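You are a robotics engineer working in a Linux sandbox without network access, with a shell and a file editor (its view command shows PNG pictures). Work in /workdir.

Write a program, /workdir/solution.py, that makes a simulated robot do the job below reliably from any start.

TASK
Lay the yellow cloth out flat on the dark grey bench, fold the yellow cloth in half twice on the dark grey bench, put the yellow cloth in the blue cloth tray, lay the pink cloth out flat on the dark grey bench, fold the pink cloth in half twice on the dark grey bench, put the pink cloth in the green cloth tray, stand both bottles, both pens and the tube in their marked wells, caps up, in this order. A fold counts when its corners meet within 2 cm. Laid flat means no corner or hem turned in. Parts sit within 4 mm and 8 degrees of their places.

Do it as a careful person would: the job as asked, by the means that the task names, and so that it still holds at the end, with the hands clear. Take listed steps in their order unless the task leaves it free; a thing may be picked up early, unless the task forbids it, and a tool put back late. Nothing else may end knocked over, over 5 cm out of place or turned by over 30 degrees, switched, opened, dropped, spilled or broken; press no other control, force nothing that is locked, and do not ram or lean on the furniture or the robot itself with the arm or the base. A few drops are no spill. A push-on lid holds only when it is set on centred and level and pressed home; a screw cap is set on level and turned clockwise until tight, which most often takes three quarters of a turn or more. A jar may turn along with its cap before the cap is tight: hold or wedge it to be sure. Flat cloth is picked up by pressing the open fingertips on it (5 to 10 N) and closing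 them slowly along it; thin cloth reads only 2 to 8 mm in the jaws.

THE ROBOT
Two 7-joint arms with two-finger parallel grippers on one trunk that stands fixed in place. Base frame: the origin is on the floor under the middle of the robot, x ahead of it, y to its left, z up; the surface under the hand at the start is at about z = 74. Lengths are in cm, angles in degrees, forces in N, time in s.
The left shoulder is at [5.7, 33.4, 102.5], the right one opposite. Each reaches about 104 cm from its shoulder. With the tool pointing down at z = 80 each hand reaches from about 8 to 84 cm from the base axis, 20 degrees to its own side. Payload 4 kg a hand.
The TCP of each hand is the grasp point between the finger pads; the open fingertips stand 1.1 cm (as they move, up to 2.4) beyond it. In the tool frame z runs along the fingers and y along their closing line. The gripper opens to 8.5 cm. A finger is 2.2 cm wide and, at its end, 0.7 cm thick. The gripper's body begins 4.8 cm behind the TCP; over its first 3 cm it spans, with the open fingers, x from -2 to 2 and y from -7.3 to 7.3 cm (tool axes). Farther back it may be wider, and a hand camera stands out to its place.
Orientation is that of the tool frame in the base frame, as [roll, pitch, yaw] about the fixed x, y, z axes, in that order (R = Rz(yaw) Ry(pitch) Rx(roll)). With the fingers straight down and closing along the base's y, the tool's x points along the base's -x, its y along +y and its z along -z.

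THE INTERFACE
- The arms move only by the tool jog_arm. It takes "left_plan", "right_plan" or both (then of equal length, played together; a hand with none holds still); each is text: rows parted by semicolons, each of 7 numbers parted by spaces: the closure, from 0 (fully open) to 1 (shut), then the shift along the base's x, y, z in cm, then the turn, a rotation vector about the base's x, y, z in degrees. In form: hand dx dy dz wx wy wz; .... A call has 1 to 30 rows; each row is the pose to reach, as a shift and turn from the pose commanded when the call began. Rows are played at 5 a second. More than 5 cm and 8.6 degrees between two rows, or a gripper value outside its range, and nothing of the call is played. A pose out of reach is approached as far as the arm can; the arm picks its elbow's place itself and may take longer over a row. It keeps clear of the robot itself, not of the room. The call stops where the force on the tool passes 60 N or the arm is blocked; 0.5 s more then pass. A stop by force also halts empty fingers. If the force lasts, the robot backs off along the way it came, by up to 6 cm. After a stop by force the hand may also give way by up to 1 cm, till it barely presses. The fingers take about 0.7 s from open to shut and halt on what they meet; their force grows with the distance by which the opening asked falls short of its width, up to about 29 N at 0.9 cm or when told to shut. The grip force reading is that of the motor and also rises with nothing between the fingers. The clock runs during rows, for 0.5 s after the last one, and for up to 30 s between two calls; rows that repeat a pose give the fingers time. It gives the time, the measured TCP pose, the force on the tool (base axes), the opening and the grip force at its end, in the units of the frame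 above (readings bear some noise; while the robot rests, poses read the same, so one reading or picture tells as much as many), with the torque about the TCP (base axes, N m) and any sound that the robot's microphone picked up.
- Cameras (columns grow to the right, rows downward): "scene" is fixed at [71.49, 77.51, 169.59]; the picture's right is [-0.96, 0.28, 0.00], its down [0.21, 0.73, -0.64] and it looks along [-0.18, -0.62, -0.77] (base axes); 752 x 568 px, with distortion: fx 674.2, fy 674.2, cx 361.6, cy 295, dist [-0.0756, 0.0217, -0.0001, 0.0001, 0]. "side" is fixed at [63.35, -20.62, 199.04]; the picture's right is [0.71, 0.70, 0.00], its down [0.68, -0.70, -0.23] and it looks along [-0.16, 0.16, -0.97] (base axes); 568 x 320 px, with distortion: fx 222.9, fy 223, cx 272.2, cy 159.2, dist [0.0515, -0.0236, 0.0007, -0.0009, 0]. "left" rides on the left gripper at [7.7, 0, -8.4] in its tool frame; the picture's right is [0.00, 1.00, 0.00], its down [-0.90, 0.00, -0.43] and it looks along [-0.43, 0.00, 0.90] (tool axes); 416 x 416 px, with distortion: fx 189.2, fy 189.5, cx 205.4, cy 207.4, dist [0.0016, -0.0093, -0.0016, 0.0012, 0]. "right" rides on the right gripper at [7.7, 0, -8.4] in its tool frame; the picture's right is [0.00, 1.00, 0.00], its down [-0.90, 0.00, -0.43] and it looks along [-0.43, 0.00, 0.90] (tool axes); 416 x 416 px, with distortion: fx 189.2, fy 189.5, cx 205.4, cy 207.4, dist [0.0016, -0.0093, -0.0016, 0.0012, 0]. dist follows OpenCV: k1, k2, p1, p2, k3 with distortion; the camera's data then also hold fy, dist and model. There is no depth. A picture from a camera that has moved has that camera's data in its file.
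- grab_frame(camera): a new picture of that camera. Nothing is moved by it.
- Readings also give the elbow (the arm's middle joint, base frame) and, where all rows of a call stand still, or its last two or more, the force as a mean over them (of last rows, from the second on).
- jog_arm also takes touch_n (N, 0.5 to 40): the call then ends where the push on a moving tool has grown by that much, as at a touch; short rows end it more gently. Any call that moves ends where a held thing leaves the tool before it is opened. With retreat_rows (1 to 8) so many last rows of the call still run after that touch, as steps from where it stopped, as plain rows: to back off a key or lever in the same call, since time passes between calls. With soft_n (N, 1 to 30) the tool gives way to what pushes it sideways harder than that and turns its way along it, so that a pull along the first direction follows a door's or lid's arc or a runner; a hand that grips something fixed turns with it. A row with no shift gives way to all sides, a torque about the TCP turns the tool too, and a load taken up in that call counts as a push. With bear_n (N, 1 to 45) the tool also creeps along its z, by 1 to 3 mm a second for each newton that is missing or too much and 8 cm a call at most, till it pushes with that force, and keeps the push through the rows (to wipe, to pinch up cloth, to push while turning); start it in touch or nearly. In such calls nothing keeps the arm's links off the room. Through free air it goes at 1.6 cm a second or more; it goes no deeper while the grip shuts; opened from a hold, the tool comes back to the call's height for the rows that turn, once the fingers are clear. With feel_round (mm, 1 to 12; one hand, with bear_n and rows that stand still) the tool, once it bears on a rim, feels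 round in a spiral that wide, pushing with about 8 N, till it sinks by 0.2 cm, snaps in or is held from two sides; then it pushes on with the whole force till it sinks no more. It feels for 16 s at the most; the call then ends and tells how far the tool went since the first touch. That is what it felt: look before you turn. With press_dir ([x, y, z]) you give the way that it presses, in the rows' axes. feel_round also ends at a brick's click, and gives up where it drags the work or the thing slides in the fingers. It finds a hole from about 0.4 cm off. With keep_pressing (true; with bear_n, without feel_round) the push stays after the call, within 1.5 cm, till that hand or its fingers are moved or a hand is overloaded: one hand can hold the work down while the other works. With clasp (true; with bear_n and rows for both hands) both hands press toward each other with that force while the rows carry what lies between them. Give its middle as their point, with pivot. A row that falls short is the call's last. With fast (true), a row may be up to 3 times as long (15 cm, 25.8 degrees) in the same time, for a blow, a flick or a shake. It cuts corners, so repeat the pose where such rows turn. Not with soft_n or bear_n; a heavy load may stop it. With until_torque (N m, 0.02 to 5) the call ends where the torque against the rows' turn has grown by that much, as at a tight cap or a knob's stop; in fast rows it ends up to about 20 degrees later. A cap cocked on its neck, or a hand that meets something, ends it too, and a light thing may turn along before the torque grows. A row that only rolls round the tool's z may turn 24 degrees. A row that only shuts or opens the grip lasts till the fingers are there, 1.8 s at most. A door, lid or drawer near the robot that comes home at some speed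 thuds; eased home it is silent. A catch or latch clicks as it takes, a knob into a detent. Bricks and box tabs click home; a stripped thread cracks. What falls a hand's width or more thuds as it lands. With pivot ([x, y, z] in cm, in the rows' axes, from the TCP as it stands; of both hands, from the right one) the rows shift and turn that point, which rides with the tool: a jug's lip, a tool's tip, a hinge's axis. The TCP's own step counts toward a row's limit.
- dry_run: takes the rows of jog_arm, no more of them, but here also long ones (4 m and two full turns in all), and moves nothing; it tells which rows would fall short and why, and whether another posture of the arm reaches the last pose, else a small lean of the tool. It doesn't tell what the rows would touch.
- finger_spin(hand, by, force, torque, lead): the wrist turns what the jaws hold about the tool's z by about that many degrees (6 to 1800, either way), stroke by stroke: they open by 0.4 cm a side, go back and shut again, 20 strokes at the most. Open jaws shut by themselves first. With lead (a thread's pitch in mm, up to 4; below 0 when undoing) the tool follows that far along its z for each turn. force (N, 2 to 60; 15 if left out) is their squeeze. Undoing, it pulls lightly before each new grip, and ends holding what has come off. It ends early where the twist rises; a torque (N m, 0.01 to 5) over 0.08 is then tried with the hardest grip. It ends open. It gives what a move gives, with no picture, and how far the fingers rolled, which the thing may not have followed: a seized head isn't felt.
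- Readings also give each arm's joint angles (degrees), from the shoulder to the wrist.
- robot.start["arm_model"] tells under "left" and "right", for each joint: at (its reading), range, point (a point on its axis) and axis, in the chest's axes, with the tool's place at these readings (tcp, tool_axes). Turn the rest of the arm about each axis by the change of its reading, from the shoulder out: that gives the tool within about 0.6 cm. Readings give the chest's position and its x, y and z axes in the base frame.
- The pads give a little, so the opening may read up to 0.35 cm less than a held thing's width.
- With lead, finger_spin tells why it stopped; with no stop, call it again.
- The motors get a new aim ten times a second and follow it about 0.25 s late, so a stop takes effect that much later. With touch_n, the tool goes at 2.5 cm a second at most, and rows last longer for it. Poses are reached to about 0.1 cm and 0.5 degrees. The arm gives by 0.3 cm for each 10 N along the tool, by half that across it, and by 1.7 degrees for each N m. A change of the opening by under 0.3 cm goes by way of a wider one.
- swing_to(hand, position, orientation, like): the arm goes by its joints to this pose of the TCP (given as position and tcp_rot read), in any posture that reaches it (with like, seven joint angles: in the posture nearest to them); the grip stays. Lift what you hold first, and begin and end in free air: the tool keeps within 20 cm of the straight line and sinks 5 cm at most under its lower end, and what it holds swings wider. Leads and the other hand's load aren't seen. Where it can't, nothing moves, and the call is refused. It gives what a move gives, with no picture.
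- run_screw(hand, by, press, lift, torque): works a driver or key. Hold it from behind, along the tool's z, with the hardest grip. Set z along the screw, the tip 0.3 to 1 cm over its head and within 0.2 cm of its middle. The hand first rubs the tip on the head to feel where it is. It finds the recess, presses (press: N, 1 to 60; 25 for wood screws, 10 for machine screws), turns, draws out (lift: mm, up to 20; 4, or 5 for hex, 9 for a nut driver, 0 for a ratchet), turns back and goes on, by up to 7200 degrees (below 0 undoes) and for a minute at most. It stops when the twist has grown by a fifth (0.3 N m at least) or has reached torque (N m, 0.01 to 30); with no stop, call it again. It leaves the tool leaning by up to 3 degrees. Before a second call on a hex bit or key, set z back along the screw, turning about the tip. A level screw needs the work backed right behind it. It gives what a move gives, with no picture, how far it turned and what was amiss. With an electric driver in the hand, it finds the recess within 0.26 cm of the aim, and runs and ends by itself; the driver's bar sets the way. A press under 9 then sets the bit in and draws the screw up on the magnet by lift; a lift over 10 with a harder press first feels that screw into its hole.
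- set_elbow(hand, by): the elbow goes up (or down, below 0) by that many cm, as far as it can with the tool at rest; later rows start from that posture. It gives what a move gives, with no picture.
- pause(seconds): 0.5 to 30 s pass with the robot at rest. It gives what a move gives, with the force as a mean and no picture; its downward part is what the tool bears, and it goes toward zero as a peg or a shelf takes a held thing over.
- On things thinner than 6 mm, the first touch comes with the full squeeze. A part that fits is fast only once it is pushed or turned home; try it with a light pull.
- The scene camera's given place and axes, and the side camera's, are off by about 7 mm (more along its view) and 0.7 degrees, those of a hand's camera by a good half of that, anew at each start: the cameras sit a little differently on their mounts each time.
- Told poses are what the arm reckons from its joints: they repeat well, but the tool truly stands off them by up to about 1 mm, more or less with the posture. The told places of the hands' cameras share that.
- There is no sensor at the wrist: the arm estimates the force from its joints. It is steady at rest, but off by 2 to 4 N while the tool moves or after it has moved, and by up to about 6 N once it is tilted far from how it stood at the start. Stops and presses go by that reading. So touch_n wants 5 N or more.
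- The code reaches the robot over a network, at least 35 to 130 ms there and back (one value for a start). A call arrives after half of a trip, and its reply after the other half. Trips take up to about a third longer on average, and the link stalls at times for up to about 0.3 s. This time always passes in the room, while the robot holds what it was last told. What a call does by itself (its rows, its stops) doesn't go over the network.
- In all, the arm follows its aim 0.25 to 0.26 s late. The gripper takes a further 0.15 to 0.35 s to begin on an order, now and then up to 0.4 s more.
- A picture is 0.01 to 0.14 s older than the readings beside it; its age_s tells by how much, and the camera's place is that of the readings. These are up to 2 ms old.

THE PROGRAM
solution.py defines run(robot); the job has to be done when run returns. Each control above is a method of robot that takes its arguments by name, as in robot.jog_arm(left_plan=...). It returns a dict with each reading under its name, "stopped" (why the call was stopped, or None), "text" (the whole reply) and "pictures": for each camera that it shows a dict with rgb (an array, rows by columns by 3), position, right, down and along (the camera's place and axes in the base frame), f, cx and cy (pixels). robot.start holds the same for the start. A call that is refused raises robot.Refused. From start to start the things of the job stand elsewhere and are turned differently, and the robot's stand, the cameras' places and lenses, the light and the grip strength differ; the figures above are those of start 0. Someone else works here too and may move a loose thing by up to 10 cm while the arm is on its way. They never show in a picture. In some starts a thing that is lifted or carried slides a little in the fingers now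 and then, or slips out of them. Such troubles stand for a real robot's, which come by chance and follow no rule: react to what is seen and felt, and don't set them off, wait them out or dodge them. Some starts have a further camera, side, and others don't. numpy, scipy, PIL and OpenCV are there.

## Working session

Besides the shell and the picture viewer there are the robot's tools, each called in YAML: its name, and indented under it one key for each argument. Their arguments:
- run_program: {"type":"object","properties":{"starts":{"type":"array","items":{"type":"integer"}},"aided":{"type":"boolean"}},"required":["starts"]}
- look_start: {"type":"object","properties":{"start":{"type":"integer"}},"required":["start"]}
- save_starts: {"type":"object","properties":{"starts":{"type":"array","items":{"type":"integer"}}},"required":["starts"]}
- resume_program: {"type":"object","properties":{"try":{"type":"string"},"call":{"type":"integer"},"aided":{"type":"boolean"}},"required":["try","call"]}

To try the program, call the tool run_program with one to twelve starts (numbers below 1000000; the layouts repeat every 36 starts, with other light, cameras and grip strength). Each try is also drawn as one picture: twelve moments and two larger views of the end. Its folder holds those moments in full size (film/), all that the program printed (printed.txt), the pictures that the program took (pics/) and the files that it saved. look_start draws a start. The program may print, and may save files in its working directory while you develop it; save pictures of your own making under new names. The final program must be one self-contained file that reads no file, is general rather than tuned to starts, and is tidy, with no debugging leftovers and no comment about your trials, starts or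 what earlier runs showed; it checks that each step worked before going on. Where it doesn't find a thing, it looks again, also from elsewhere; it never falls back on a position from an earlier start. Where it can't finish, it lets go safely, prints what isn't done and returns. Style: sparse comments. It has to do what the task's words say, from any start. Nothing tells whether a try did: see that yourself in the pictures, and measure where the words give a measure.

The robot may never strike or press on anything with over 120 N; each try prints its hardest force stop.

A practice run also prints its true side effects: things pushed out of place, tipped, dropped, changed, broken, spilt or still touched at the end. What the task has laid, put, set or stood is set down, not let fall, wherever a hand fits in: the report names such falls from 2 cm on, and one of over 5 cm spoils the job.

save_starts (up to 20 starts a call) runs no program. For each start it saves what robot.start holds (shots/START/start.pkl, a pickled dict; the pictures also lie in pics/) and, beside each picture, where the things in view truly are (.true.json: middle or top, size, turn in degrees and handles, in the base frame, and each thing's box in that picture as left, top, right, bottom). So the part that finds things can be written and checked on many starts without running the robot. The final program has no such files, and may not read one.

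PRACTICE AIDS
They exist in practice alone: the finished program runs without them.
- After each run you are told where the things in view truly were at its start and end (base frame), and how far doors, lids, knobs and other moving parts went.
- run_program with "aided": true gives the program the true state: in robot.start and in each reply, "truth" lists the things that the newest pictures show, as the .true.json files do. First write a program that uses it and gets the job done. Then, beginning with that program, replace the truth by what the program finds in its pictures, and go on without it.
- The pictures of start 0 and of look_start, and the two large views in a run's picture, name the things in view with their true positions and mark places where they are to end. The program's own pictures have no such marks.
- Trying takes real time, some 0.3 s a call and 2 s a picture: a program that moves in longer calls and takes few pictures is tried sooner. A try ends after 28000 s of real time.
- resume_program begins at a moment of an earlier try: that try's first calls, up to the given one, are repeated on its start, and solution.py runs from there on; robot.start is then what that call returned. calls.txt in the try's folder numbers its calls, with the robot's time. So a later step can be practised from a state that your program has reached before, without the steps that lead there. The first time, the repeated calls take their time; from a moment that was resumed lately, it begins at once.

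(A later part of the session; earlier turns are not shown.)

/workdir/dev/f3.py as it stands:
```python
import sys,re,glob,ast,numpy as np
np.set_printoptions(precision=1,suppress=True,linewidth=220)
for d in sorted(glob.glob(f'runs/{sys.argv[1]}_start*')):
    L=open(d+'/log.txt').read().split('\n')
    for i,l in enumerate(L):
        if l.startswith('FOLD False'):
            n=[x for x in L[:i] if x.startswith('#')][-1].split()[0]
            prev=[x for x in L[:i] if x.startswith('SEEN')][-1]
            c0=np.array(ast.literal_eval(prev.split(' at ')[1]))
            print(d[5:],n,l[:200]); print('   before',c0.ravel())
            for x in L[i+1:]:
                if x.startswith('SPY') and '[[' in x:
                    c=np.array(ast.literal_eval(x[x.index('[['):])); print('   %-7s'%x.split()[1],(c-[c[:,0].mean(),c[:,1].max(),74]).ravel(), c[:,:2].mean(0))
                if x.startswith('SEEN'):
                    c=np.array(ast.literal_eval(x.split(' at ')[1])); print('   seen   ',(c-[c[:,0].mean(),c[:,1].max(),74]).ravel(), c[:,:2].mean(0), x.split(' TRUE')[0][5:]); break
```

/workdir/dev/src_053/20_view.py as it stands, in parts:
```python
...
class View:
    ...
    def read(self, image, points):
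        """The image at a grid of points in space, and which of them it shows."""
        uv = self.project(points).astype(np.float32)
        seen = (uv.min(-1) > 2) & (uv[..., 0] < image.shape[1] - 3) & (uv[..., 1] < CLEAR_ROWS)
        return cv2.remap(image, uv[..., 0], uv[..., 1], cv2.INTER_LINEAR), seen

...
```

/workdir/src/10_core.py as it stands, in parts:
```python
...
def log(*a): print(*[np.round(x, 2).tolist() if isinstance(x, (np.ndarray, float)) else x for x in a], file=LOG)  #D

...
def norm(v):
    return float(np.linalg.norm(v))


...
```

```bash
cd /workdir && cat > dev/f5.py <<'E'
import sys,re,glob,ast,numpy as np
# first fold-2 pinches: where the hem-side finger's lowest edge stands relative to both layers' hems
np.set_printoptions(precision=1,suppress=True,linewidth=220)
rows=[]
for run in sys.argv[1:]:
  for d in sorted(glob.glob(f'runs/{run}_start*')):
    L=open(d+'/log.txt').read().split('\n'); fresh=False
    for i,l in enumerate(L):
        if l.startswith('FOLD True'): fresh=True
        if l.startswith('FOLD False') and 'None' not in l:
            was,fresh=fresh,False
            n=[x for x in L[:i] if x.startswith('#')][-1].split()[0]
            prev=[x for x in L[:i] if x.startswith('SEEN')][-1]
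            c0=np.array(ast.literal_eval(prev.split(' at ')[1]))
            W=[];P=[]
            for x in L[i+1:]:
                if x.startswith('#') and ' jog' in x and len(re.findall(r'w([\d.]+)/',x))==2:
                    W.append([float(v) for v in re.findall(r'w([\d.]+)/',x)])
                    P.append([[float(v) for v in m] for m in re.findall(r' [lr] ([-\d.]+) ([-\d.]+) ([\d.]+) y[-\d]+ l([-\d]+),([-\d]+)',x)])
                if x.startswith(('UNDO','RUNWAY','SEEN')): break
            k=[j for j,w in enumerate(W) if max(w)<1.7]
            if not k or not was: continue
            k=k[0]; p=np.array(P[k-1]); hem=int(np.argmin(np.linalg.norm(p[:,:2]-c0[:,:2].mean(0),axis=1)))
            staged=min(W[k])>1
            wf=W[min(k+2,len(W)-1)] if staged else W[k]
            lean=p[hem,3:]; a=np.radians(np.hypot(*lean)); inw=p[1-hem,:2]-p[hem,:2]; inw/=np.linalg.norm(inw)
            tip=p[hem,:2]+2.3*np.sin(a)*inw; edge=tip-1.1*np.cos(a)*inw
            al=np.array([-inw[1],inw[0]])
            ends=[[j for j in range(4) if s*(c0[j,:2]-edge)@al>0] for s in (1,-1)]
            if len(ends[0])!=2: continue
            # layers: cyclic neighbours at different ends belong to one hem
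            hems=[(j,(j+1)%4) for j in range(4) if (j in ends[0])!=((j+1)%4 in ends[0])]
            hems.sort(key=lambda h:c0[list(h),2].sum())
            ins=[float((edge-c0[list(h),:2].mean(0))@inw) for h in hems]; mid=[float((c0[list(h),:2].mean(0)-edge)@al) for h in hems]
            rows.append((wf[hem],d[5:],n,staged,ins,mid,[c0[list(h),2]-74 for h in hems],np.hypot(*lean),wf[1-hem]))
for r in sorted(rows,key=lambda r:r[0]): print('%.2f'%r[0],r[1].ljust(12),r[2].ljust(5),'S' if r[3] else ' ','edge inside lower/upper hem %.1f %.1f'%tuple(r[4]),' middle off %.1f %.1f'%tuple(r[5]),'z',*r[6],'lean %.0f'%r[7],r[8])
E
python3 dev/f5.py 053 054; python3 dev/f4.py 050
```

```text
0.22 053_start3   #173    edge inside lower/upper hem 0.4 0.4  middle off -0.4 0.0 z [0.1 0.1] [0.8 0.7] lean 16 0.37
0.22 054_start45  #535  S edge inside lower/upper hem 0.3 0.5  middle off 0.6 0.0 z [0.1 0.3] [0.7 0.2] lean 16 0.33
0.23 053_start21  #322    edge inside lower/upper hem 0.3 0.5  middle off 0.5 0.1 z [0.1 0.5] [0.7 0.1] lean 16 0.56
0.23 054_start15  #124  S edge inside lower/upper hem 0.2 0.2  middle off -0.1 0.4 z [0.1 0.1] [0.2 0.3] lean 16 0.31
0.23 054_start15  #305  S edge inside lower/upper hem 0.1 0.3  middle off 0.4 0.2 z [0.1 0.1] [0.3 0.2] lean 16 0.31
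0.23 054_start15  #467  S edge inside lower/upper hem 0.3 0.0  middle off 0.4 -0.0 z [0.1 0.1] [1.2 0.3] lean 16 0.31
0.23 054_start31  #161  S edge inside lower/upper hem 0.5 0.2  middle off 0.4 0.0 z [0.2 0.1] [0.1 0.3] lean 16 0.35
0.24 054_start10  #135  S edge inside lower/upper hem -0.2 0.3  middle off -0.2 -0.1 z [0.1 0.1] [0.3 0.8] lean 16 0.35
0.24 054_start12  #166  S edge inside lower/upper hem 0.3 0.4  middle off 0.8 0.3 z [0.1 0.1] [0.5 0.2] lean 16 0.36
0.24 054_start27  #420  S edge inside lower/upper hem 0.7 0.5  middle off 0.3 0.2 z [0.1 0.1] [0.3 0.3] lean 16 0.32
0.24 054_start27  #591  S edge inside lower/upper hem 0.4 0.2  middle off 0.3 -0.0 z [0.5 0.1] [1.4 1.4] lean 16 0.32
0.24 054_start38  #124  S edge inside lower/upper hem 0.5 0.3  middle off -0.4 0.2 z [0.1 0.1] [0.1 0.9] lean 16 0.29
0.24 054_start38  #635  S edge inside lower/upper hem 0.2 0.4  middle off -0.6 0.1 z [0.3 0.1] [0.4 0.5] lean 16 0.33
0.24 054_start53  #357  S edge inside lower/upper hem 0.2 0.4  middle off 0.2 -0.1 z [0.1 0.1] [0.9 0.3] lean 16 0.32
0.24 054_start53  #499  S edge inside lower/upper hem -0.6 0.3  middle off -1.1 -0.0 z [0.1 0.1] [0.4 0.2] lean 16 0.32
0.25 053_start17  #267  S edge inside lower/upper hem -0.2 0.5  middle off 0.6 -0.3 z [0.1 0.1] [0.2 0.1] lean 16 0.31
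0.25 053_start17  #374    edge inside lower/upper hem -0.3 0.2  middle off -0.0 0.6 z [0.1 0.1] [0.4 0.1] lean 16 0.37
0.25 054_start19  #121  S edge inside lower/upper hem 0.3 0.2  middle off 0.3 -0.0 z [0.1 0.1] [0.5 0.3] lean 16 0.32
0.25 054_start6   #139  S edge inside lower/upper hem 0.4 0.3  middle off 0.5 -0.3 z [0.1 0.1] [0.5 0.2] lean 16 0.19
0.25 054_start6   #299  S edge inside lower/upper hem 0.3 0.4  middle off -0.4 -0.3 z [0.1 0.1] [0.7 0.8] lean 16 0.31
0.25 054_start6   #434  S edge inside lower/upper hem 0.4 0.3  middle off -0.2 0.2 z [0.1 0.1] [0.3 0.3] lean 16 0.31
0.25 054_start6   #552  S edge inside lower/upper hem 0.4 0.5  middle off -0.3 0.0 z [0.1 0.1] [0.3 0.2] lean 16 0.31
0.27 054_start10  #252  S edge inside lower/upper hem 0.1 0.2  middle off -0.4 0.1 z [0.1 0.1] [0.3 0.3] lean 16 0.32
0.28 053_start28  #326    edge inside lower/upper hem 0.6 0.7  middle off 0.3 0.1 z [0.1 0.1] [0.4 0.3] lean 16 0.52
0.32 053_start24  #338    edge inside lower/upper hem 0.3 0.5  middle off 0.4 0.1 z [0.1 0.1] [0.2 0.3] lean 16 0.35
0.33 053_start7   #312    edge inside lower/upper hem 0.2 0.2  middle off 0.4 0.0 z [0.1 0.1] [0.2 0.2] lean 16 0.33
0.35 054_start27  #116  S edge inside lower/upper hem 0.4 0.6  middle off 0.3 0.4 z [0.1 0.1] [0.2 0.3] lean 16 0.35
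0.40 053_start17  #100    edge inside lower/upper hem 0.3 0.3  middle off 0.3 -0.2 z [0.1 0.1] [0.3 0.3] lean 16 0.31
0.43 054_start19  #402  S edge inside lower/upper hem 0.4 0.5  middle off 0.6 -0.2 z [0.1 0.1] [0.2 0.4] lean 16 0.32
0.44 054_start45  #293  S edge inside lower/upper hem 0.2 -0.7  middle off -0.1 0.2 z [0.1 0.1] [1.3 0.3] lean 16 0.37
0.45 053_start13  #102  S edge inside lower/upper hem -0.1 0.1  middle off 0.3 0.1 z [0.1 0.1] [0.6 0.2] lean 16 0.35
0.48 054_start22  #102  S edge inside lower/upper hem -0.1 0.1  middle off 0.3 0.1 z [0.1 0.1] [0.3 0.3] lean 16 0.4
0.49 053_start7   #190  S edge inside lower/upper hem 0.3 0.5  middle off -0.2 -0.1 z [0.2 0.1] [0.4 0.4] lean 16 0.36
0.50 054_start19  #269  S edge inside lower/upper hem 0.3 0.5  middle off 0.5 -0.3 z [0.1 0.1] [0.9 0.2] lean 16 0.36
0.51 053_start35  #204    edge inside lower/upper hem 0.2 0.5  middle off 0.3 -0.1 z [0.5 0.1] [0.2 0.5] lean 16 0.36
0.52 054_start53  #235  S edge inside lower/upper hem 0.5 0.1  middle off 0.3 -0.3 z [0.1 0.3] [0.4 0.3] lean 16 0.36
0.53 054_start38  #319  S edge inside lower/upper hem 0.2 0.3  middle off -0.1 -0.1 z [0.2 0.1] [0.3 0.9] lean 16 0.33
0.53 054_start38  #486  S edge inside lower/upper hem 0.4 0.5  middle off -0.0 -0.2 z [0.1 0.1] [0.2 0.3] lean 16 0.35
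0.55 054_start8   #190  S edge inside lower/upper hem 0.4 0.4  middle off 0.4 0.0 z [0.1 0.1] [0.6 0.2] lean 16 0.31
0.58 053_start4   #261    edge inside lower/upper hem 0.3 0.4  middle off 0.0 -0.0 z [0.1 0.1] [0.2 0.3] lean 16 0.4
0.60 053_start35  #370  S edge inside lower/upper hem 0.6 0.5  middle off 0.1 0.5 z [0.1 0.1] [0.5 1.4] lean 16 0.39
0.62 054_start8   #323  S edge inside lower/upper hem 0.3 0.6  middle off 0.1 0.3 z [0.1 0.1] [0.2 0.1] lean 15 0.31
0.63 053_start35  #93   S edge inside lower/upper hem 0.1 0.3  middle off 0.1 0.3 z [0.1 0.1] [0.3 0.7] lean 16 0.45
0.65 053_start4   #114  S edge inside lower/upper hem 0.3 0.4  middle off -0.1 0.1 z [0.1 0.1] [0.2 1.6] lean 16 0.4
0.65 054_start10  #381  S edge inside lower/upper hem 0.0 0.3  middle off 0.1 0.1 z [0.1 0.5] [0.8 0.5] lean 16 0.41
0.67 054_start31  #324  S edge inside lower/upper hem 0.4 0.4  middle off 0.1 -0.0 z [0.1 0.1] [0.8 0.2] lean 16 0.32
0.68 053_start0   #192  S edge inside lower/upper hem 0.2 0.4  middle off 0.3 0.5 z [0.2 0.1] [0.2 0.9] lean 16 0.4
0.76 053_start28  #128  S edge inside lower/upper hem 0.5 0.5  middle off 0.1 0.0 z [0.1 0.1] [0.7 0.2] lean 16 0.52
050_start1   #347  ok   hem= L len [28.  27.4] w 0.72/0.41 0.43/0.41 z 76.9/76.7 F [1, -1] [2, -1] lean [8, 8] yaw [0, -180] 27.6, 13.4, 27.6, 13.4
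050_start11  #92   ok   hem= L len [28.2 27.8] w 0.64/0.61 0.64/0.61 z 76.8/76.9 F [2, 0] [1, 3] lean [8, 8] yaw [0, -180] 13.6, 27.8, 13.6, 27.8
050_start11  #228  ok   hem= L len [28.4 28.2] w 0.38/0.35 0.38/0.35 z 76.8/76.8 F [2, 1] [2, 0] lean [8, 8] yaw [0, -180] 13.9, 27.8, 13.5, 27.8
050_start11  #486  ok   hem= L len [27.9 28.4] w 0.48/0.38 0.48/0.38 z 76.8/77.0 F [2, -1] [3, -1] lean [8, 8] yaw [2, -178] 27.7, 13.2, 27.5, 13.4
050_start20  #96   ok   hem= R len [28.  27.6] w 0.40/0.40 0.40/0.40 z 76.8/76.9 F [0, -1] [1, 0] lean [8, 8] yaw [-179, 1] 13.6, 27.5, 13.6, 27.1
050_start20  #221  ok   hem= R len [28.  27.6] w 0.44/0.44 0.44/0.40 z 76.8/76.8 F [2, -2] [1, -1] lean [8, 8] yaw [-180, 0] 13.8, 27.2, 13.8, 27.2
050_start20  #437  ok   hem= R len [28.9 27. ] w 0.75/0.40 0.72/0.40 z 76.8/76.7 F [0, -1] [1, -1] lean [8, 8] yaw [-181, -1] 13.9, 27.0, 13.5, 27.5
050_start26  #156  ok   hem= L len [28.  28.2] w 0.91/0.29 0.83/0.29 z 76.8/76.8 F [-1, 1] [2, 3] lean [8, 8] yaw [0, -180] 13.7, 27.6, 13.3, 27.6
050_start30  #452  ok   hem= L len [27.8 28.2] w 1.51/1.35 0.92/0.41 0.84/0.41 z 76.9/76.7 F [0, 1] [0, 0] lean [8, 8] yaw [1, -179] 13.6, 27.7, 13.6, 27.3
050_start33  #126  ok   hem= L len [27.7 28.4] w 0.79/0.41 0.77/0.41 z 77.0/76.8 F [0, 1] [1, 2] lean [8, 8] yaw [2, -178] 27.2, 13.4, 27.2, 13.1
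050_start33  #285  -    hem= L len [27.8 28. ] w 0.43/0.65 0.43/0.65 0.43/0.65 3.05/3.05 z 76.9/76.8 F [1, 1] [2, 0] lean [8, 8] yaw [-2, -182] 27.6, 13.4, 27.6, 13.7
050_start33  #381  ok   hem= L len [27.7 28.4] w 0.48/0.43 0.48/0.43 z 76.8/76.8 F [0, 1] [2, 2] lean [8, 8] yaw [-1, -181] 13.6, 27.5, 13.4, 28.0
050_start44  #204  -    hem= R len [27.4 27.8] w 0.40/0.35 0.35/0.35 0.35/0.35 2.97/2.97 z 76.7/76.8 F [-2, 2] [0, 2] lean [8, 8] yaw [-181, -1] 13.4, 27.1, 13.1, 26.7
050_start44  #517  ok   hem= R len [26.8 27.8] w 0.35/0.44 0.35/0.44 z 76.7/76.9 F [0, 2] [0, 3] lean [8, 8] yaw [-177, 3] 12.9, 27.0, 13.5, 26.7
050_start47  #177  ok   hem= L len [28.4 27.4] w 0.36/0.81 0.36/0.81 z 76.8/76.7 F [1, 0] [0, -1] lean [8, 8] yaw [-1, -181] 13.4, 27.7, 13.4, 27.3
050_start47  #480  ok   hem= L len [28.1 27.4] w 0.29/0.36 0.29/0.36 z 76.7/76.8 F [1, -1] [2, 0] lean [8, 8] yaw [-1, -181] 27.7, 13.6, 27.3, 12.8
050_start5   #114  -    hem= L len [28.1 27.2] w 0.38/0.56 0.38/0.56 0.38/0.56 3.01/2.97 z 76.8/76.7 F [0, 1] [0, 2] lean [8, 8] yaw [0, -180] 13.4, 27.4, 13.7, 27.4
050_start5   #292  ok   hem= L len [27.9 27.5] w 0.53/0.56 0.53/0.49 0.49/0.49 z 76.8/76.7 F [0, 0] [1, -1] lean [8, 8] yaw [-1, -181] 27.7, 13.4, 27.3, 13.4
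050_start52  #131  ok   hem= L len [28.4 28.6] w 0.35/0.40 0.35/0.40 z 76.9/76.7 F [0, 0] [1, 2] lean [8, 8] yaw [0, -180] 13.6, 27.2, 13.6, 28.0
050_start52  #315  ok   hem= L len [28.4 28.4] w 1.12/0.40 1.12/0.40 z 76.9/76.8 F [0, 0] [1, 0] lean [8, 8] yaw [0, -180] 28.0, 13.4, 27.2, 13.7
050_start59  #77   ok   hem= R len [26.8 28. ] w 0.41/0.32 0.41/0.32 z 76.9/76.8 F [0, 0] [3, 0] lean [8, 8] yaw [-180, 0] 27.6, 13.2, 27.6, 13.9
```

```bash
cd /workdir && python3 dev/f3.py 050 | cut -c1-200; grep -n "def pinch" -A22 dev/src_050/40_cloth.py; grep -n "def fold" -A32 dev/src_050/40_cloth.py | tail -40
```

```text
050_start1 #347 FOLD False variant 7.2 [([42.3, -0.6, 75.8], 0, [8.0, 0.0]), ([53.1, -0.6, 75.8], -180, [-8.0, -0.0])]
   before [ 41.3  13.4  74.1  41.1 -13.9  75.5  41.2 -14.7  74.1  41.1  12.8  74.1]
   hanging [-0.4  0.   5.  -0.4 -3.9  5.   0.7 -1.5  2.8  0.1 -1.8  4.1] [48.3 18.5]
   laid    [-0.4 -1.1  0.9  1.  -5.1  0.1  0.1  0.   0.1 -0.5 -1.   0.4] [48.   4.9]
   seen    [-0.5 -1.1  1.   0.9 -5.5  0.1  0.1  0.   0.2 -0.5 -1.   0.4] [48.2  5.2] yellow area 193 notch 0.8 [13.2, 13.6, 13.8, 14.3] dent 0.22 whole 
050_start11 #92 FOLD False variant 7.2 [([38.2, -15.3, 75.8], 0, [8.0, 0.0]), ([49.0, -15.3, 75.8], -180, [-8.0, -0.0])]
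   before [ 37.2  -1.2  74.1  37.1  -1.5  74.8  37.2 -29.   74.2  37.5 -28.6  74.1]
   hanging [ 2.  -0.6  1.5  1.3  0.   3.5 -1.9 -2.7  4.5 -1.4 -1.9  4.4] [37.5  4.8]
   laid    [ 2.1  0.   0.1  1.1 -1.5  0.8 -2.  -4.2  0.1 -1.1 -3.5  0.1] [37.1 -7.9]
   seen    [ 2.   0.   0.1  1.2 -1.4  0.7 -2.  -4.2  0.1 -1.1 -3.4  0.1] [37.2 -7.5] yellow area 207 notch 2.79 [13.6, 12.2, 16.4, 16.4] dent 1.9 whole 
050_start11 #228 FOLD False variant 7.2 [([38.1, -15.3, 75.8], 0, [8.0, -0.0]), ([49.0, -15.3, 75.8], -180, [-8.0, 0.0])]
   before [ 37.3 -29.1  74.1  37.7  -1.8  74.1  37.1  -1.3  74.2  36.9 -29.   74.7]
   hanging [ 2.1 -1.4  2.2  0.1 -1.2  5.4 -1.1  0.   5.4 -1.  -3.4  4.9] [36.8  4.6]
   laid    [ 2.2  0.   0.3 -0.1 -2.4  0.1 -0.9 -2.3  0.3 -1.1 -3.5  0.2] [36.5 -8.6]
   seen    [ 2.2  0.   0.3 -0.1 -2.5  0.1 -0.9 -2.2  0.4 -1.1 -3.5  0.3] [36.5 -8.2] yellow area 199 notch 2.48 [13.7, 12.7, 14.0, 16.1] dent 0.22 whole 
050_start11 #486 FOLD False variant 7.2 [([38.0, -15.9, 75.8], 2, [8.0, 0.0]), ([48.9, -15.4, 75.8], -178, [-8.0, -0.0])]
   before [ 37.4 -29.7  74.1  36.8  -2.3  74.1  37.7  -2.3  74.1  39.  -28.8  74.1]
   hanging [-0.8 -2.3  4.7 -0.4  0.   5.8 -0.5 -1.9  4.7  1.5 -2.7  4.7] [36.5  3.8]
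   laid    [-1.4 -2.4  0.1 -0.6  0.   0.2 -0.6 -0.1  0.1  2.5 -0.4  0.1] [ 36.3 -10.1]
   seen    [-1.3 -2.8  0.1 -0.6  0.   0.2 -0.6 -0.2  0.1  2.7 -0.8  0.1] [36.5 -9.4] yellow area 197 notch 1.78 [13.8, 13.8, 15.1, 14.4] dent 0.89 whole 
050_start20 #96 FOLD False variant 7.2 [([38.8, -0.8, 75.8], 1, [8.0, 0.0]), ([49.6, -0.7, 75.8], -179, [-8.0, -0.0])]
   before [ 50.8  13.3  74.1  50.9 -14.5  74.1  51.  -14.8  74.3  50.6  12.5  74.8]
   hanging [-2.1 -0.3  1.8  0.4 -1.7  4.4  1.  -2.4  4.6  0.6  0.   5.7] [49.9 20. ]
   laid    [-2.4  0.   0.1  0.5 -3.1  0.5  1.2 -4.   0.1  0.6 -3.2  0.6] [49.6  5.8]
   seen    [-2.3  0.   0.1  0.5 -3.2  0.5  1.2 -4.1  0.1  0.6 -3.3  0.7] [49.6  6.2] yellow area 205 notch 3.15 [12.9, 13.4, 17.4, 14.7] dent 2.32 whole 
050_start20 #221 FOLD False variant 7.2 [([38.7, -1.0, 75.8], 0, [8.0, -0.0]), ([49.5, -1.0, 75.8], -180, [-8.0, 0.0])]
   before [ 50.9 -15.   74.1  50.8 -14.7  75.1  50.9  12.6  74.4  50.9  12.4  74.2]
   hanging [ 1.4 -3.8  5.2  0.1 -6.5  5.8 -0.7  0.   5.6 -0.8 -0.7  5. ] [51.5 17.9]
   laid    [ 1.2 -0.6  0.3  0.8 -1.7  0.1 -0.9 -0.1  0.7 -1.1  0.   0.5] [51.9  4.6]
   seen    [ 1.2 -0.7  0.2  0.8 -1.7  0.1 -1.  -0.1  0.7 -1.1  0.   0.6] [51.9  5.2] yellow area 196 notch 1.12 [13.6, 14.4, 15.8, 12.6] dent 0.27 whole 
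050_start20 #437 FOLD False variant 7.2 [([38.7, -0.9, 75.8], -1, [8.0, -0.0]), ([49.6, -1.1, 75.8], -181, [-8.0, 0.0])]
   before [ 50.8 -14.7  74.5  50.3 -14.7  74.1  50.6  12.4  74.1  51.1  12.4  74.3]
   hanging [-0.1 -3.1  4.8 -0.6 -2.8  4.4 -0.1 -0.6  5.   0.8  0.   6.9] [50.9 19.2]
   laid    [ 0.2 -1.   0.1 -0.4  0.   0.1  0.  -0.2  0.2  0.1 -0.1  0.3] [51.   4.9]
   seen    [ 0.2 -1.   0.1 -0.4  0.   0.1  0.  -0.1  0.2  0.1  0.   0.3] [51.  5.] yellow area 181 notch 0.51 [13.3, 12.2, 13.7, 13.8] dent 0.19 whole 
050_start26 #156 FOLD False variant 7.2 [([42.2, -5.6, 75.8], 0, [8.0, 0.0]), ([53.1, -5.6, 75.8], -180, [-8.0, -0.0])]
   before [ 40.9   8.7  74.2  41.  -18.8  74.8  41.2 -19.6  74.1  41.4   8.   74.1]
   hanging [-1.3  0.   4.3 -0.1 -5.5  5.7  0.8 -1.2  2.7  0.6 -0.7  3.1] [48.4 13.3]
   laid    [-1.5 -1.5  0.1  0.6 -6.1  0.1  0.7 -0.9  0.1  0.   0.   0.1] [47.6  0.7]
   seen    [-1.5 -1.4  0.1  0.4 -6.3  0.1  0.8 -1.   0.1  0.1  0.   0.1] [47.7  1.2] yellow area 203 notch 1.22 [13.5, 14.8, 14.0, 14.8] dent 0.28 whole 
050_start30 #452 FOLD False variant 7.2 [([42.2, -5.5, 75.8], 1, [8.0, 0.0]), ([53.0, -5.4, 75.8], -179, [-8.0, -0.0])]
   before [ 41.6   8.6  74.1  41.3   8.2  75.2  40.9 -19.3  74.3  41.4 -18.5  74.1]
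   hanging [ 2.7 -0.7  2.  -0.2  0.   4.4 -1.7 -3.1  4.5 -0.8 -2.6  4.4] [46.9 13.4]
   laid    [ 2.5  0.   0.1  0.  -2.2  1.9 -1.8 -3.7  0.1 -0.8 -2.9  0.2] [46.8  0.9]
   seen    [ 2.4  0.   0.1  0.1 -2.2  1.8 -1.8 -3.8  0.1 -0.8 -3.   0.2] [46.6  1. ] yellow area 208 notch 3.35 [13.4, 12.8, 15.8, 16.6] dent 2.18 whole 
050_start33 #126 FOLD False variant 7.2 [([41.9, -0.7, 75.8], 2, [8.0, 0.0]), ([52.7, -0.3, 75.8], -178, [-8.0, -0.0])]
   before [ 40.9 -14.2  74.2  41.3 -14.1  74.1  41.   13.4  74.1  41.5  12.7  74.3]
   hanging [-0.6 -3.2  4.4  0.  -2.5  4.4  0.1 -0.9  4.1  0.3  0.   4.8] [48.1 19.4]
   laid    [-0.6 -1.4  0.1  0.1 -0.5  0.3  0.2  0.   0.5  0.3 -0.2  0.7] [48.   5.8]
   seen    [-0.6 -1.4  0.1  0.1 -0.5  0.3  0.2  0.   0.5  0.3 -0.3  0.7] [48.   5.8] yellow area 190 notch 0.65 [13.3, 13.9, 13.7, 13.6] dent 0.19 whole 
050_start33 #285 FOLD False variant 7.2 [([42.2, -0.6, 75.8], -2, [8.0, -0.0]), ([53.1, -0.9, 75.8], -182, [-8.0, 0.0])]
   before [ 41.5 -14.2  74.1  41.2  13.4  74.1  41.   13.2  74.2  41.5 -13.7  75.4]
   seen    [-0.7 -3.4  0.3  0.1 -1.2  0.1 -0.8  0.   0.4  1.3 -6.   0.1] [47.6  0.1] pink area 147 notch 5.64 [13.2, 15.3, 13.2, 15.3] dent 4.0 whole 
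050_start33 #381 FOLD False variant 7.2 [([42.9, -0.9, 75.8], -1, [8.0, -0.0]), ([53.7, -1.0, 75.8], -181, [-8.0, 0.0])]
   before [ 40.5 -14.   74.1  42.7  13.4  74.1  42.5  13.   74.2  43.4 -14.3  75.3]
   hanging [-0.7 -2.1  4.5  0.7  0.   3.9 -0.6 -0.3  5.7  0.5 -4.   5. ] [40.3 19.6]
   laid    [-0.9 -1.8  0.1  0.2  0.   0.2 -0.8 -1.6  0.4  1.6 -4.2  0.1] [40.5  5.4]
   seen    [-0.9 -1.8  0.1  0.2  0.   0.2 -0.8 -1.5  0.4  1.5 -4.3  0.1] [40.7  5.9] pink area 190 notch 1.18 [13.4, 12.9, 14.1, 15.1] dent 0.19 whole 
050_start44 #204 FOLD False variant 7.2 [([43.0, -5.6, 75.8], -1, [8.0, -0.0]), ([53.9, -5.7, 75.8], -181, [-8.0, 0.0])]
   before [ 54.9 -18.9  74.3  53.9   8.   74.6  55.1   8.5  74.1  54.9 -19.2  74.1]
   seen    [ 1.4 -4.9  0.1 -0.3  0.   0.1  2.  -4.2  0.1 -3.1 -5.6  0.1] [60.4 -4.1] yellow area 131 notch 2.49 [9.4, 16.7, 10.5, 11.6] dent 0.75 whole 
050_start44 #517 FOLD False variant 7.2 [([42.8, -5.7, 75.8], 3, [8.0, 0.0]), ([53.6, -5.2, 75.8], -177, [-8.0, -0.0])]
   before [ 53.9 -18.6  74.1  54.9 -18.8  74.5  54.8   8.7  74.5  48.2   2.1  74.2]
   hanging [-2.2 -2.6  1.6  1.6 -4.1  5.4  2.1  0.   5.5 -1.5 -2.   5.2] [55.8 12.3]
050_start47 #177 FOLD False variant 7.2 [([38.1, -15.5, 75.8], -1, [8.0, -0.0]), ([48.9, -15.6, 75.8], -181, [-8.0, 0.0])]
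   before [ 37.1 -29.1  74.1  37.1  -1.9  74.1  36.9  -1.5  74.2  36.8 -29.1  74.8]
   hanging [-0.7 -2.1  3.7  1.3 -0.6  3.6 -0.6  0.   5.5  0.1 -4.6  4.9] [35.6  3.6]
   laid    [-0.5 -0.7  0.1  1.9  0.   0.2 -0.1 -1.6  0.4 -1.1 -3.2  0.2] [35.4 -9.1]
   seen    [-0.6 -0.7  0.1  1.8  0.   0.2 -0.2 -1.6  0.4 -1.2 -3.1  0.2] [35.6 -8.7] yellow area 201 notch 1.15 [13.4, 12.9, 14.7, 15.9] dent 0.21 whole 
050_start47 #480 FOLD False variant 7.2 [([37.7, -15.2, 75.8], -1, [8.0, -0.0]), ([48.6, -15.3, 75.8], -181, [-8.0, 0.0])]
   before [ 37.8 -28.9  74.4  37.  -28.9  74.1  36.9  -1.4  74.4  39.1  -2.3  75.4]
   hanging [-1.  -4.8  5.1 -1.5 -4.4  4.7  0.8 -0.5  4.   1.9  0.   5.8] [38.   6.3]
   laid    [-1.2 -3.7  0.1 -0.9 -2.2  0.7 -0.1  0.   0.6  2.3 -0.6  1.6] [37.6 -9.1]
   seen    [-1.1 -3.7  0.1 -1.  -2.3  0.6 -0.2  0.   0.4  2.2 -0.5  1.4] [37.5 -8.9] yellow area 187 notch 1.03 [13.4, 12.2, 13.9, 15.3] dent 0.17 whole 
050_start5 #114 FOLD False variant 7.2 [([42.2, -5.3, 75.8], 0, [8.0, 0.0]), ([53.1, -5.3, 75.8], -180, [-8.0, -0.0])]
   before [ 41.2 -19.4  74.1  41.2   8.2  74.3  41.    8.6  74.5  40.9 -18.5  74.6]
   seen    [ -0.5  -4.2   0.1  -0.   -3.2   0.1  -0.5   0.    0.1   1.  -11.2   0.1] [48.2 -7. ] yellow area 159 notch 2.14 [9.3, 12.6, 17.3, 15.8] dent 2.11 whole 
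050_start5 #292 FOLD False variant 7.2 [([42.3, -5.2, 75.8], -1, [8.0, -0.0]), ([53.1, -5.3, 75.8], -181, [-8.0, 0.0])]
   before [ 41.    8.8  74.2  41.1 -18.3  74.3  41.1 -19.2  74.1  41.2   8.2  74.1]
   hanging [-1.3 -0.2  5.1 -0.2 -1.6  4.7  2.4 -1.3  1.5 -0.9  0.   4.9] [48.4 14.6]
   laid    [-1.2 -2.9  0.5 -0.4 -3.8  0.2  2.5  0.   0.1 -0.8 -2.8  0.4] [48.1  1.5]
   seen    [-1.2 -2.9  0.4 -0.4 -3.8  0.1  2.5  0.   0.1 -0.8 -2.8  0.3] [48.1  1.7] yellow area 202 notch 3.26 [13.4, 13.1, 14.6, 16.6] dent 2.2 whole 
050_start52 #131 FOLD False variant 7.2 [([42.2, -5.7, 75.8], 0, [8.0, 0.0]), ([53.0, -5.7, 75.8], -180, [-8.0, -0.0])]
   before [ 41.6   8.5  74.1  41.1   8.1  75.   41.  -19.5  74.8  41.1 -18.7  74.1]
   hanging [ 2.1 -3.1  1.3 -0.9  0.   5.2 -0.5 -3.8  4.4 -0.8 -2.6  4.3] [48.8 13.6]
   laid    [ 2.3  0.   0.1 -0.4 -3.1  0.9 -1.1 -4.5  0.1 -0.7 -3.7  0.3] [48.5  1.1]
   seen    [ 2.2  0.   0.1 -0.5 -3.   1.1 -1.1 -4.4  0.1 -0.8 -3.6  0.3] [48.4  1.8] yellow area 209 notch 3.17 [13.5, 13.2, 15.0, 17.6] dent 2.19 whole 
050_start52 #315 FOLD False variant 7.2 [([42.0, -5.7, 75.8], 0, [8.0, -0.0]), ([52.9, -5.7, 75.8], -180, [-8.0, 0.0])]
   before [ 41.4 -19.7  74.1  41.3   7.7  74.1  40.9   8.5  74.8  41.1 -19.   74.9]
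   hanging [ 0.4 -2.6  3.   0.6 -0.5  4.4 -0.2  0.   5.  -0.7 -4.   4.5] [49.  15.2]
   laid    [ 0.5  0.   0.1  0.5 -0.6  0.5 -0.3 -0.4  1.1 -0.7 -2.1  0.1] [49.2  1.6]
   seen    [ 0.5  0.   0.2  0.5 -0.5  0.5 -0.2 -0.3  1.2 -0.8 -2.   0.1] [49.2  2. ] yellow area 189 notch 1.29 [13.6, 12.9, 14.3, 14.0] dent 0.21 whole 
050_start59 #77 FOLD False variant 7.2 [([44.8, -10.8, 75.8], 0, [8.0, 0.0]), ([55.7, -10.8, 75.8], -180, [-8.0, -0.0])]
   before [ 56.4   3.3  74.1  57.  -24.4  74.1  57.  -24.5  74.8  56.6   2.7  75. ]
   hanging [-0.8  0.   3.7 -0.1 -0.5  4.7  0.8 -3.1  5.2  0.1  0.   7.1] [49.   9.1]
   laid    [-1.1  0.   0.1  0.4 -2.5  0.4  1.4 -4.   0.1 -0.6 -2.2  0.7] [49.5 -5.7]
   seen    [-1.1  0.   0.1  0.4 -2.5  0.4  1.4 -4.1  0.1 -0.8 -2.   0.6] [49.9 -5.3] yellow area 196 notch 1.96 [14.0, 13.9, 13.3, 15.3] dent 0.45 whole 
286:    def pinch(self, plan):
287-        """Presses the open fingertips on flat cloth and draws them shut; two layers are let free before the last of it."""
288-        rig = self.rig
289-        rig.move({h: [q.shifted([0, 0, 4]), q.shifted([0, 0, 0.8])] for h, q in plan.items()})
290-        self.press(plan)
291-        if min(q.grip for q in plan.values()) < closure(PINCH + 0.5):
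292-            rig.play({h: [rig.pose(h).but(grip=closure(w)) for w in (*np.linspace(WIDE, 2.2, 9)[1:], 2.2)] for h in plan}, **PRESS)
293-            rig.play({h: [rig.pose(h).shifted([0, 0, 0.6])] * 2 for h in plan})
294-            self.shut(plan, 3)
295-        else:
296-            self.shut(plan, 8, **PRESS)
297-
298-    def pluck(self, plan, heights):
299-        """Takes only the topmost folds, so that no pile is crushed; goes deeper while the fingers stay empty."""
300-        rig = self.rig
301-        for height in heights:
302-            rig.move({h: [rig.pose(h).but(grip=q.grip), q.shifted([0, 0, 6]), q.shifted([0, 0, height])] for h, q in plan.items()})
303-            self.shut(plan, 4)
304-            rig.move({h: rig.pose(h).shifted([0, 0, 3.5]) for h in plan}, step=2)
305-            plan = {h: q for h, q in plan.items() if not self.holds(h)}
306-            if not plan:
307-                return
308-        rig.play({h: [rig.pose(h).but(grip=q.grip)] * 2 for h, q in plan.items()})
197-    def corner_grips(self, patch):
198-        """Pairs of a spot at a free corner and one far along its hem."""
199-        for corner, side in itertools.product(patch.corners, (0, 1)):
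200-            turn = np.sign(across(corner.edges[side]) @ corner.edges[1 - side])
201-            first = self.corner_spot(patch, corner, side)
202-            points = patch.walk(corner.index, 1 - 2 * side)
--
522:    def fold(self, patch, first, goal_x):
523-        """Lifts the cloth along a middle line and lays the two hanging halves down together."""
524-        rig = self.rig
525-        lines = [(patch.middles[k], patch.middles[k + 2]) for k in (0, 1)]
526-        a, b = min(lines, key=lambda line: abs(unit(line[1] - line[0])[0]) if first else norm(line[1] - line[0]))
527-        along = unit(b - a)
528-        inset, span, goal = (FROM_SIDE, NARROW, 90) if first else ((norm(b - a) - 10.4) / 2, WIDE, 180)
529-        if first and self.variant % 3 == 0: span = WIDE  #D
530-        self.variant += first  #D
531-        ends = [Spot(xy, [across(along)], True, span) for xy in (a + inset * along, b - inset * along)]
532-        choices = [(*self.pair_plan(spots, goal), spots) for spots in (dict(zip(HANDS, ends)), dict(zip(HANDS, ends[::-1])))]
533-        _, plan, spots = min(choices, key=lambda choice: choice[0])
534-        log("FOLD", first, "variant", span, plan and [(np.round(q.p, 1).tolist(), round(q.yaw), np.round(q.lean).tolist()) for q in plan.values()])  #D
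535-        if not plan:
536-            return self.fetch(patch)
537-        self.hover(plan)
538-        views = {h: rig.look(h) for h in HANDS}
539-        if not self.unmoved(patch, list(views.values())):
540-            return
541-        shifts = {h: self.to_middle(patch, views[h], spots[h]) for h in HANDS}
542-        shifts = shifts if first else dict.fromkeys(HANDS, sum(shifts.values()) / 2)
543-        if self.take(patch, {h: q.shifted(at(shifts[h], 0)) for h, q in plan.items()}, spots):
544-            poses = self.hang(np.zeros(2), at((a + b) / 2, BENCH + 17), goal)
545-            if poses:
546-                ways, way, lean = self.runway(poses, first, goal_x)
547-                self.carry({h: ways[h][:1] for h in HANDS}, step=2.5, hold=2); self.spy("hanging")  #D
548-                if self.carry(ways, step=2.5):
549-                    self.spy("laid")  #D
550-                    self.release(HANDS, way, lean)
551-        self.led = np.zeros(2)
552-        if any(rig.grip[h] > 0.9 for h in HANDS):
553-            self.let_go(HANDS)
554-
```

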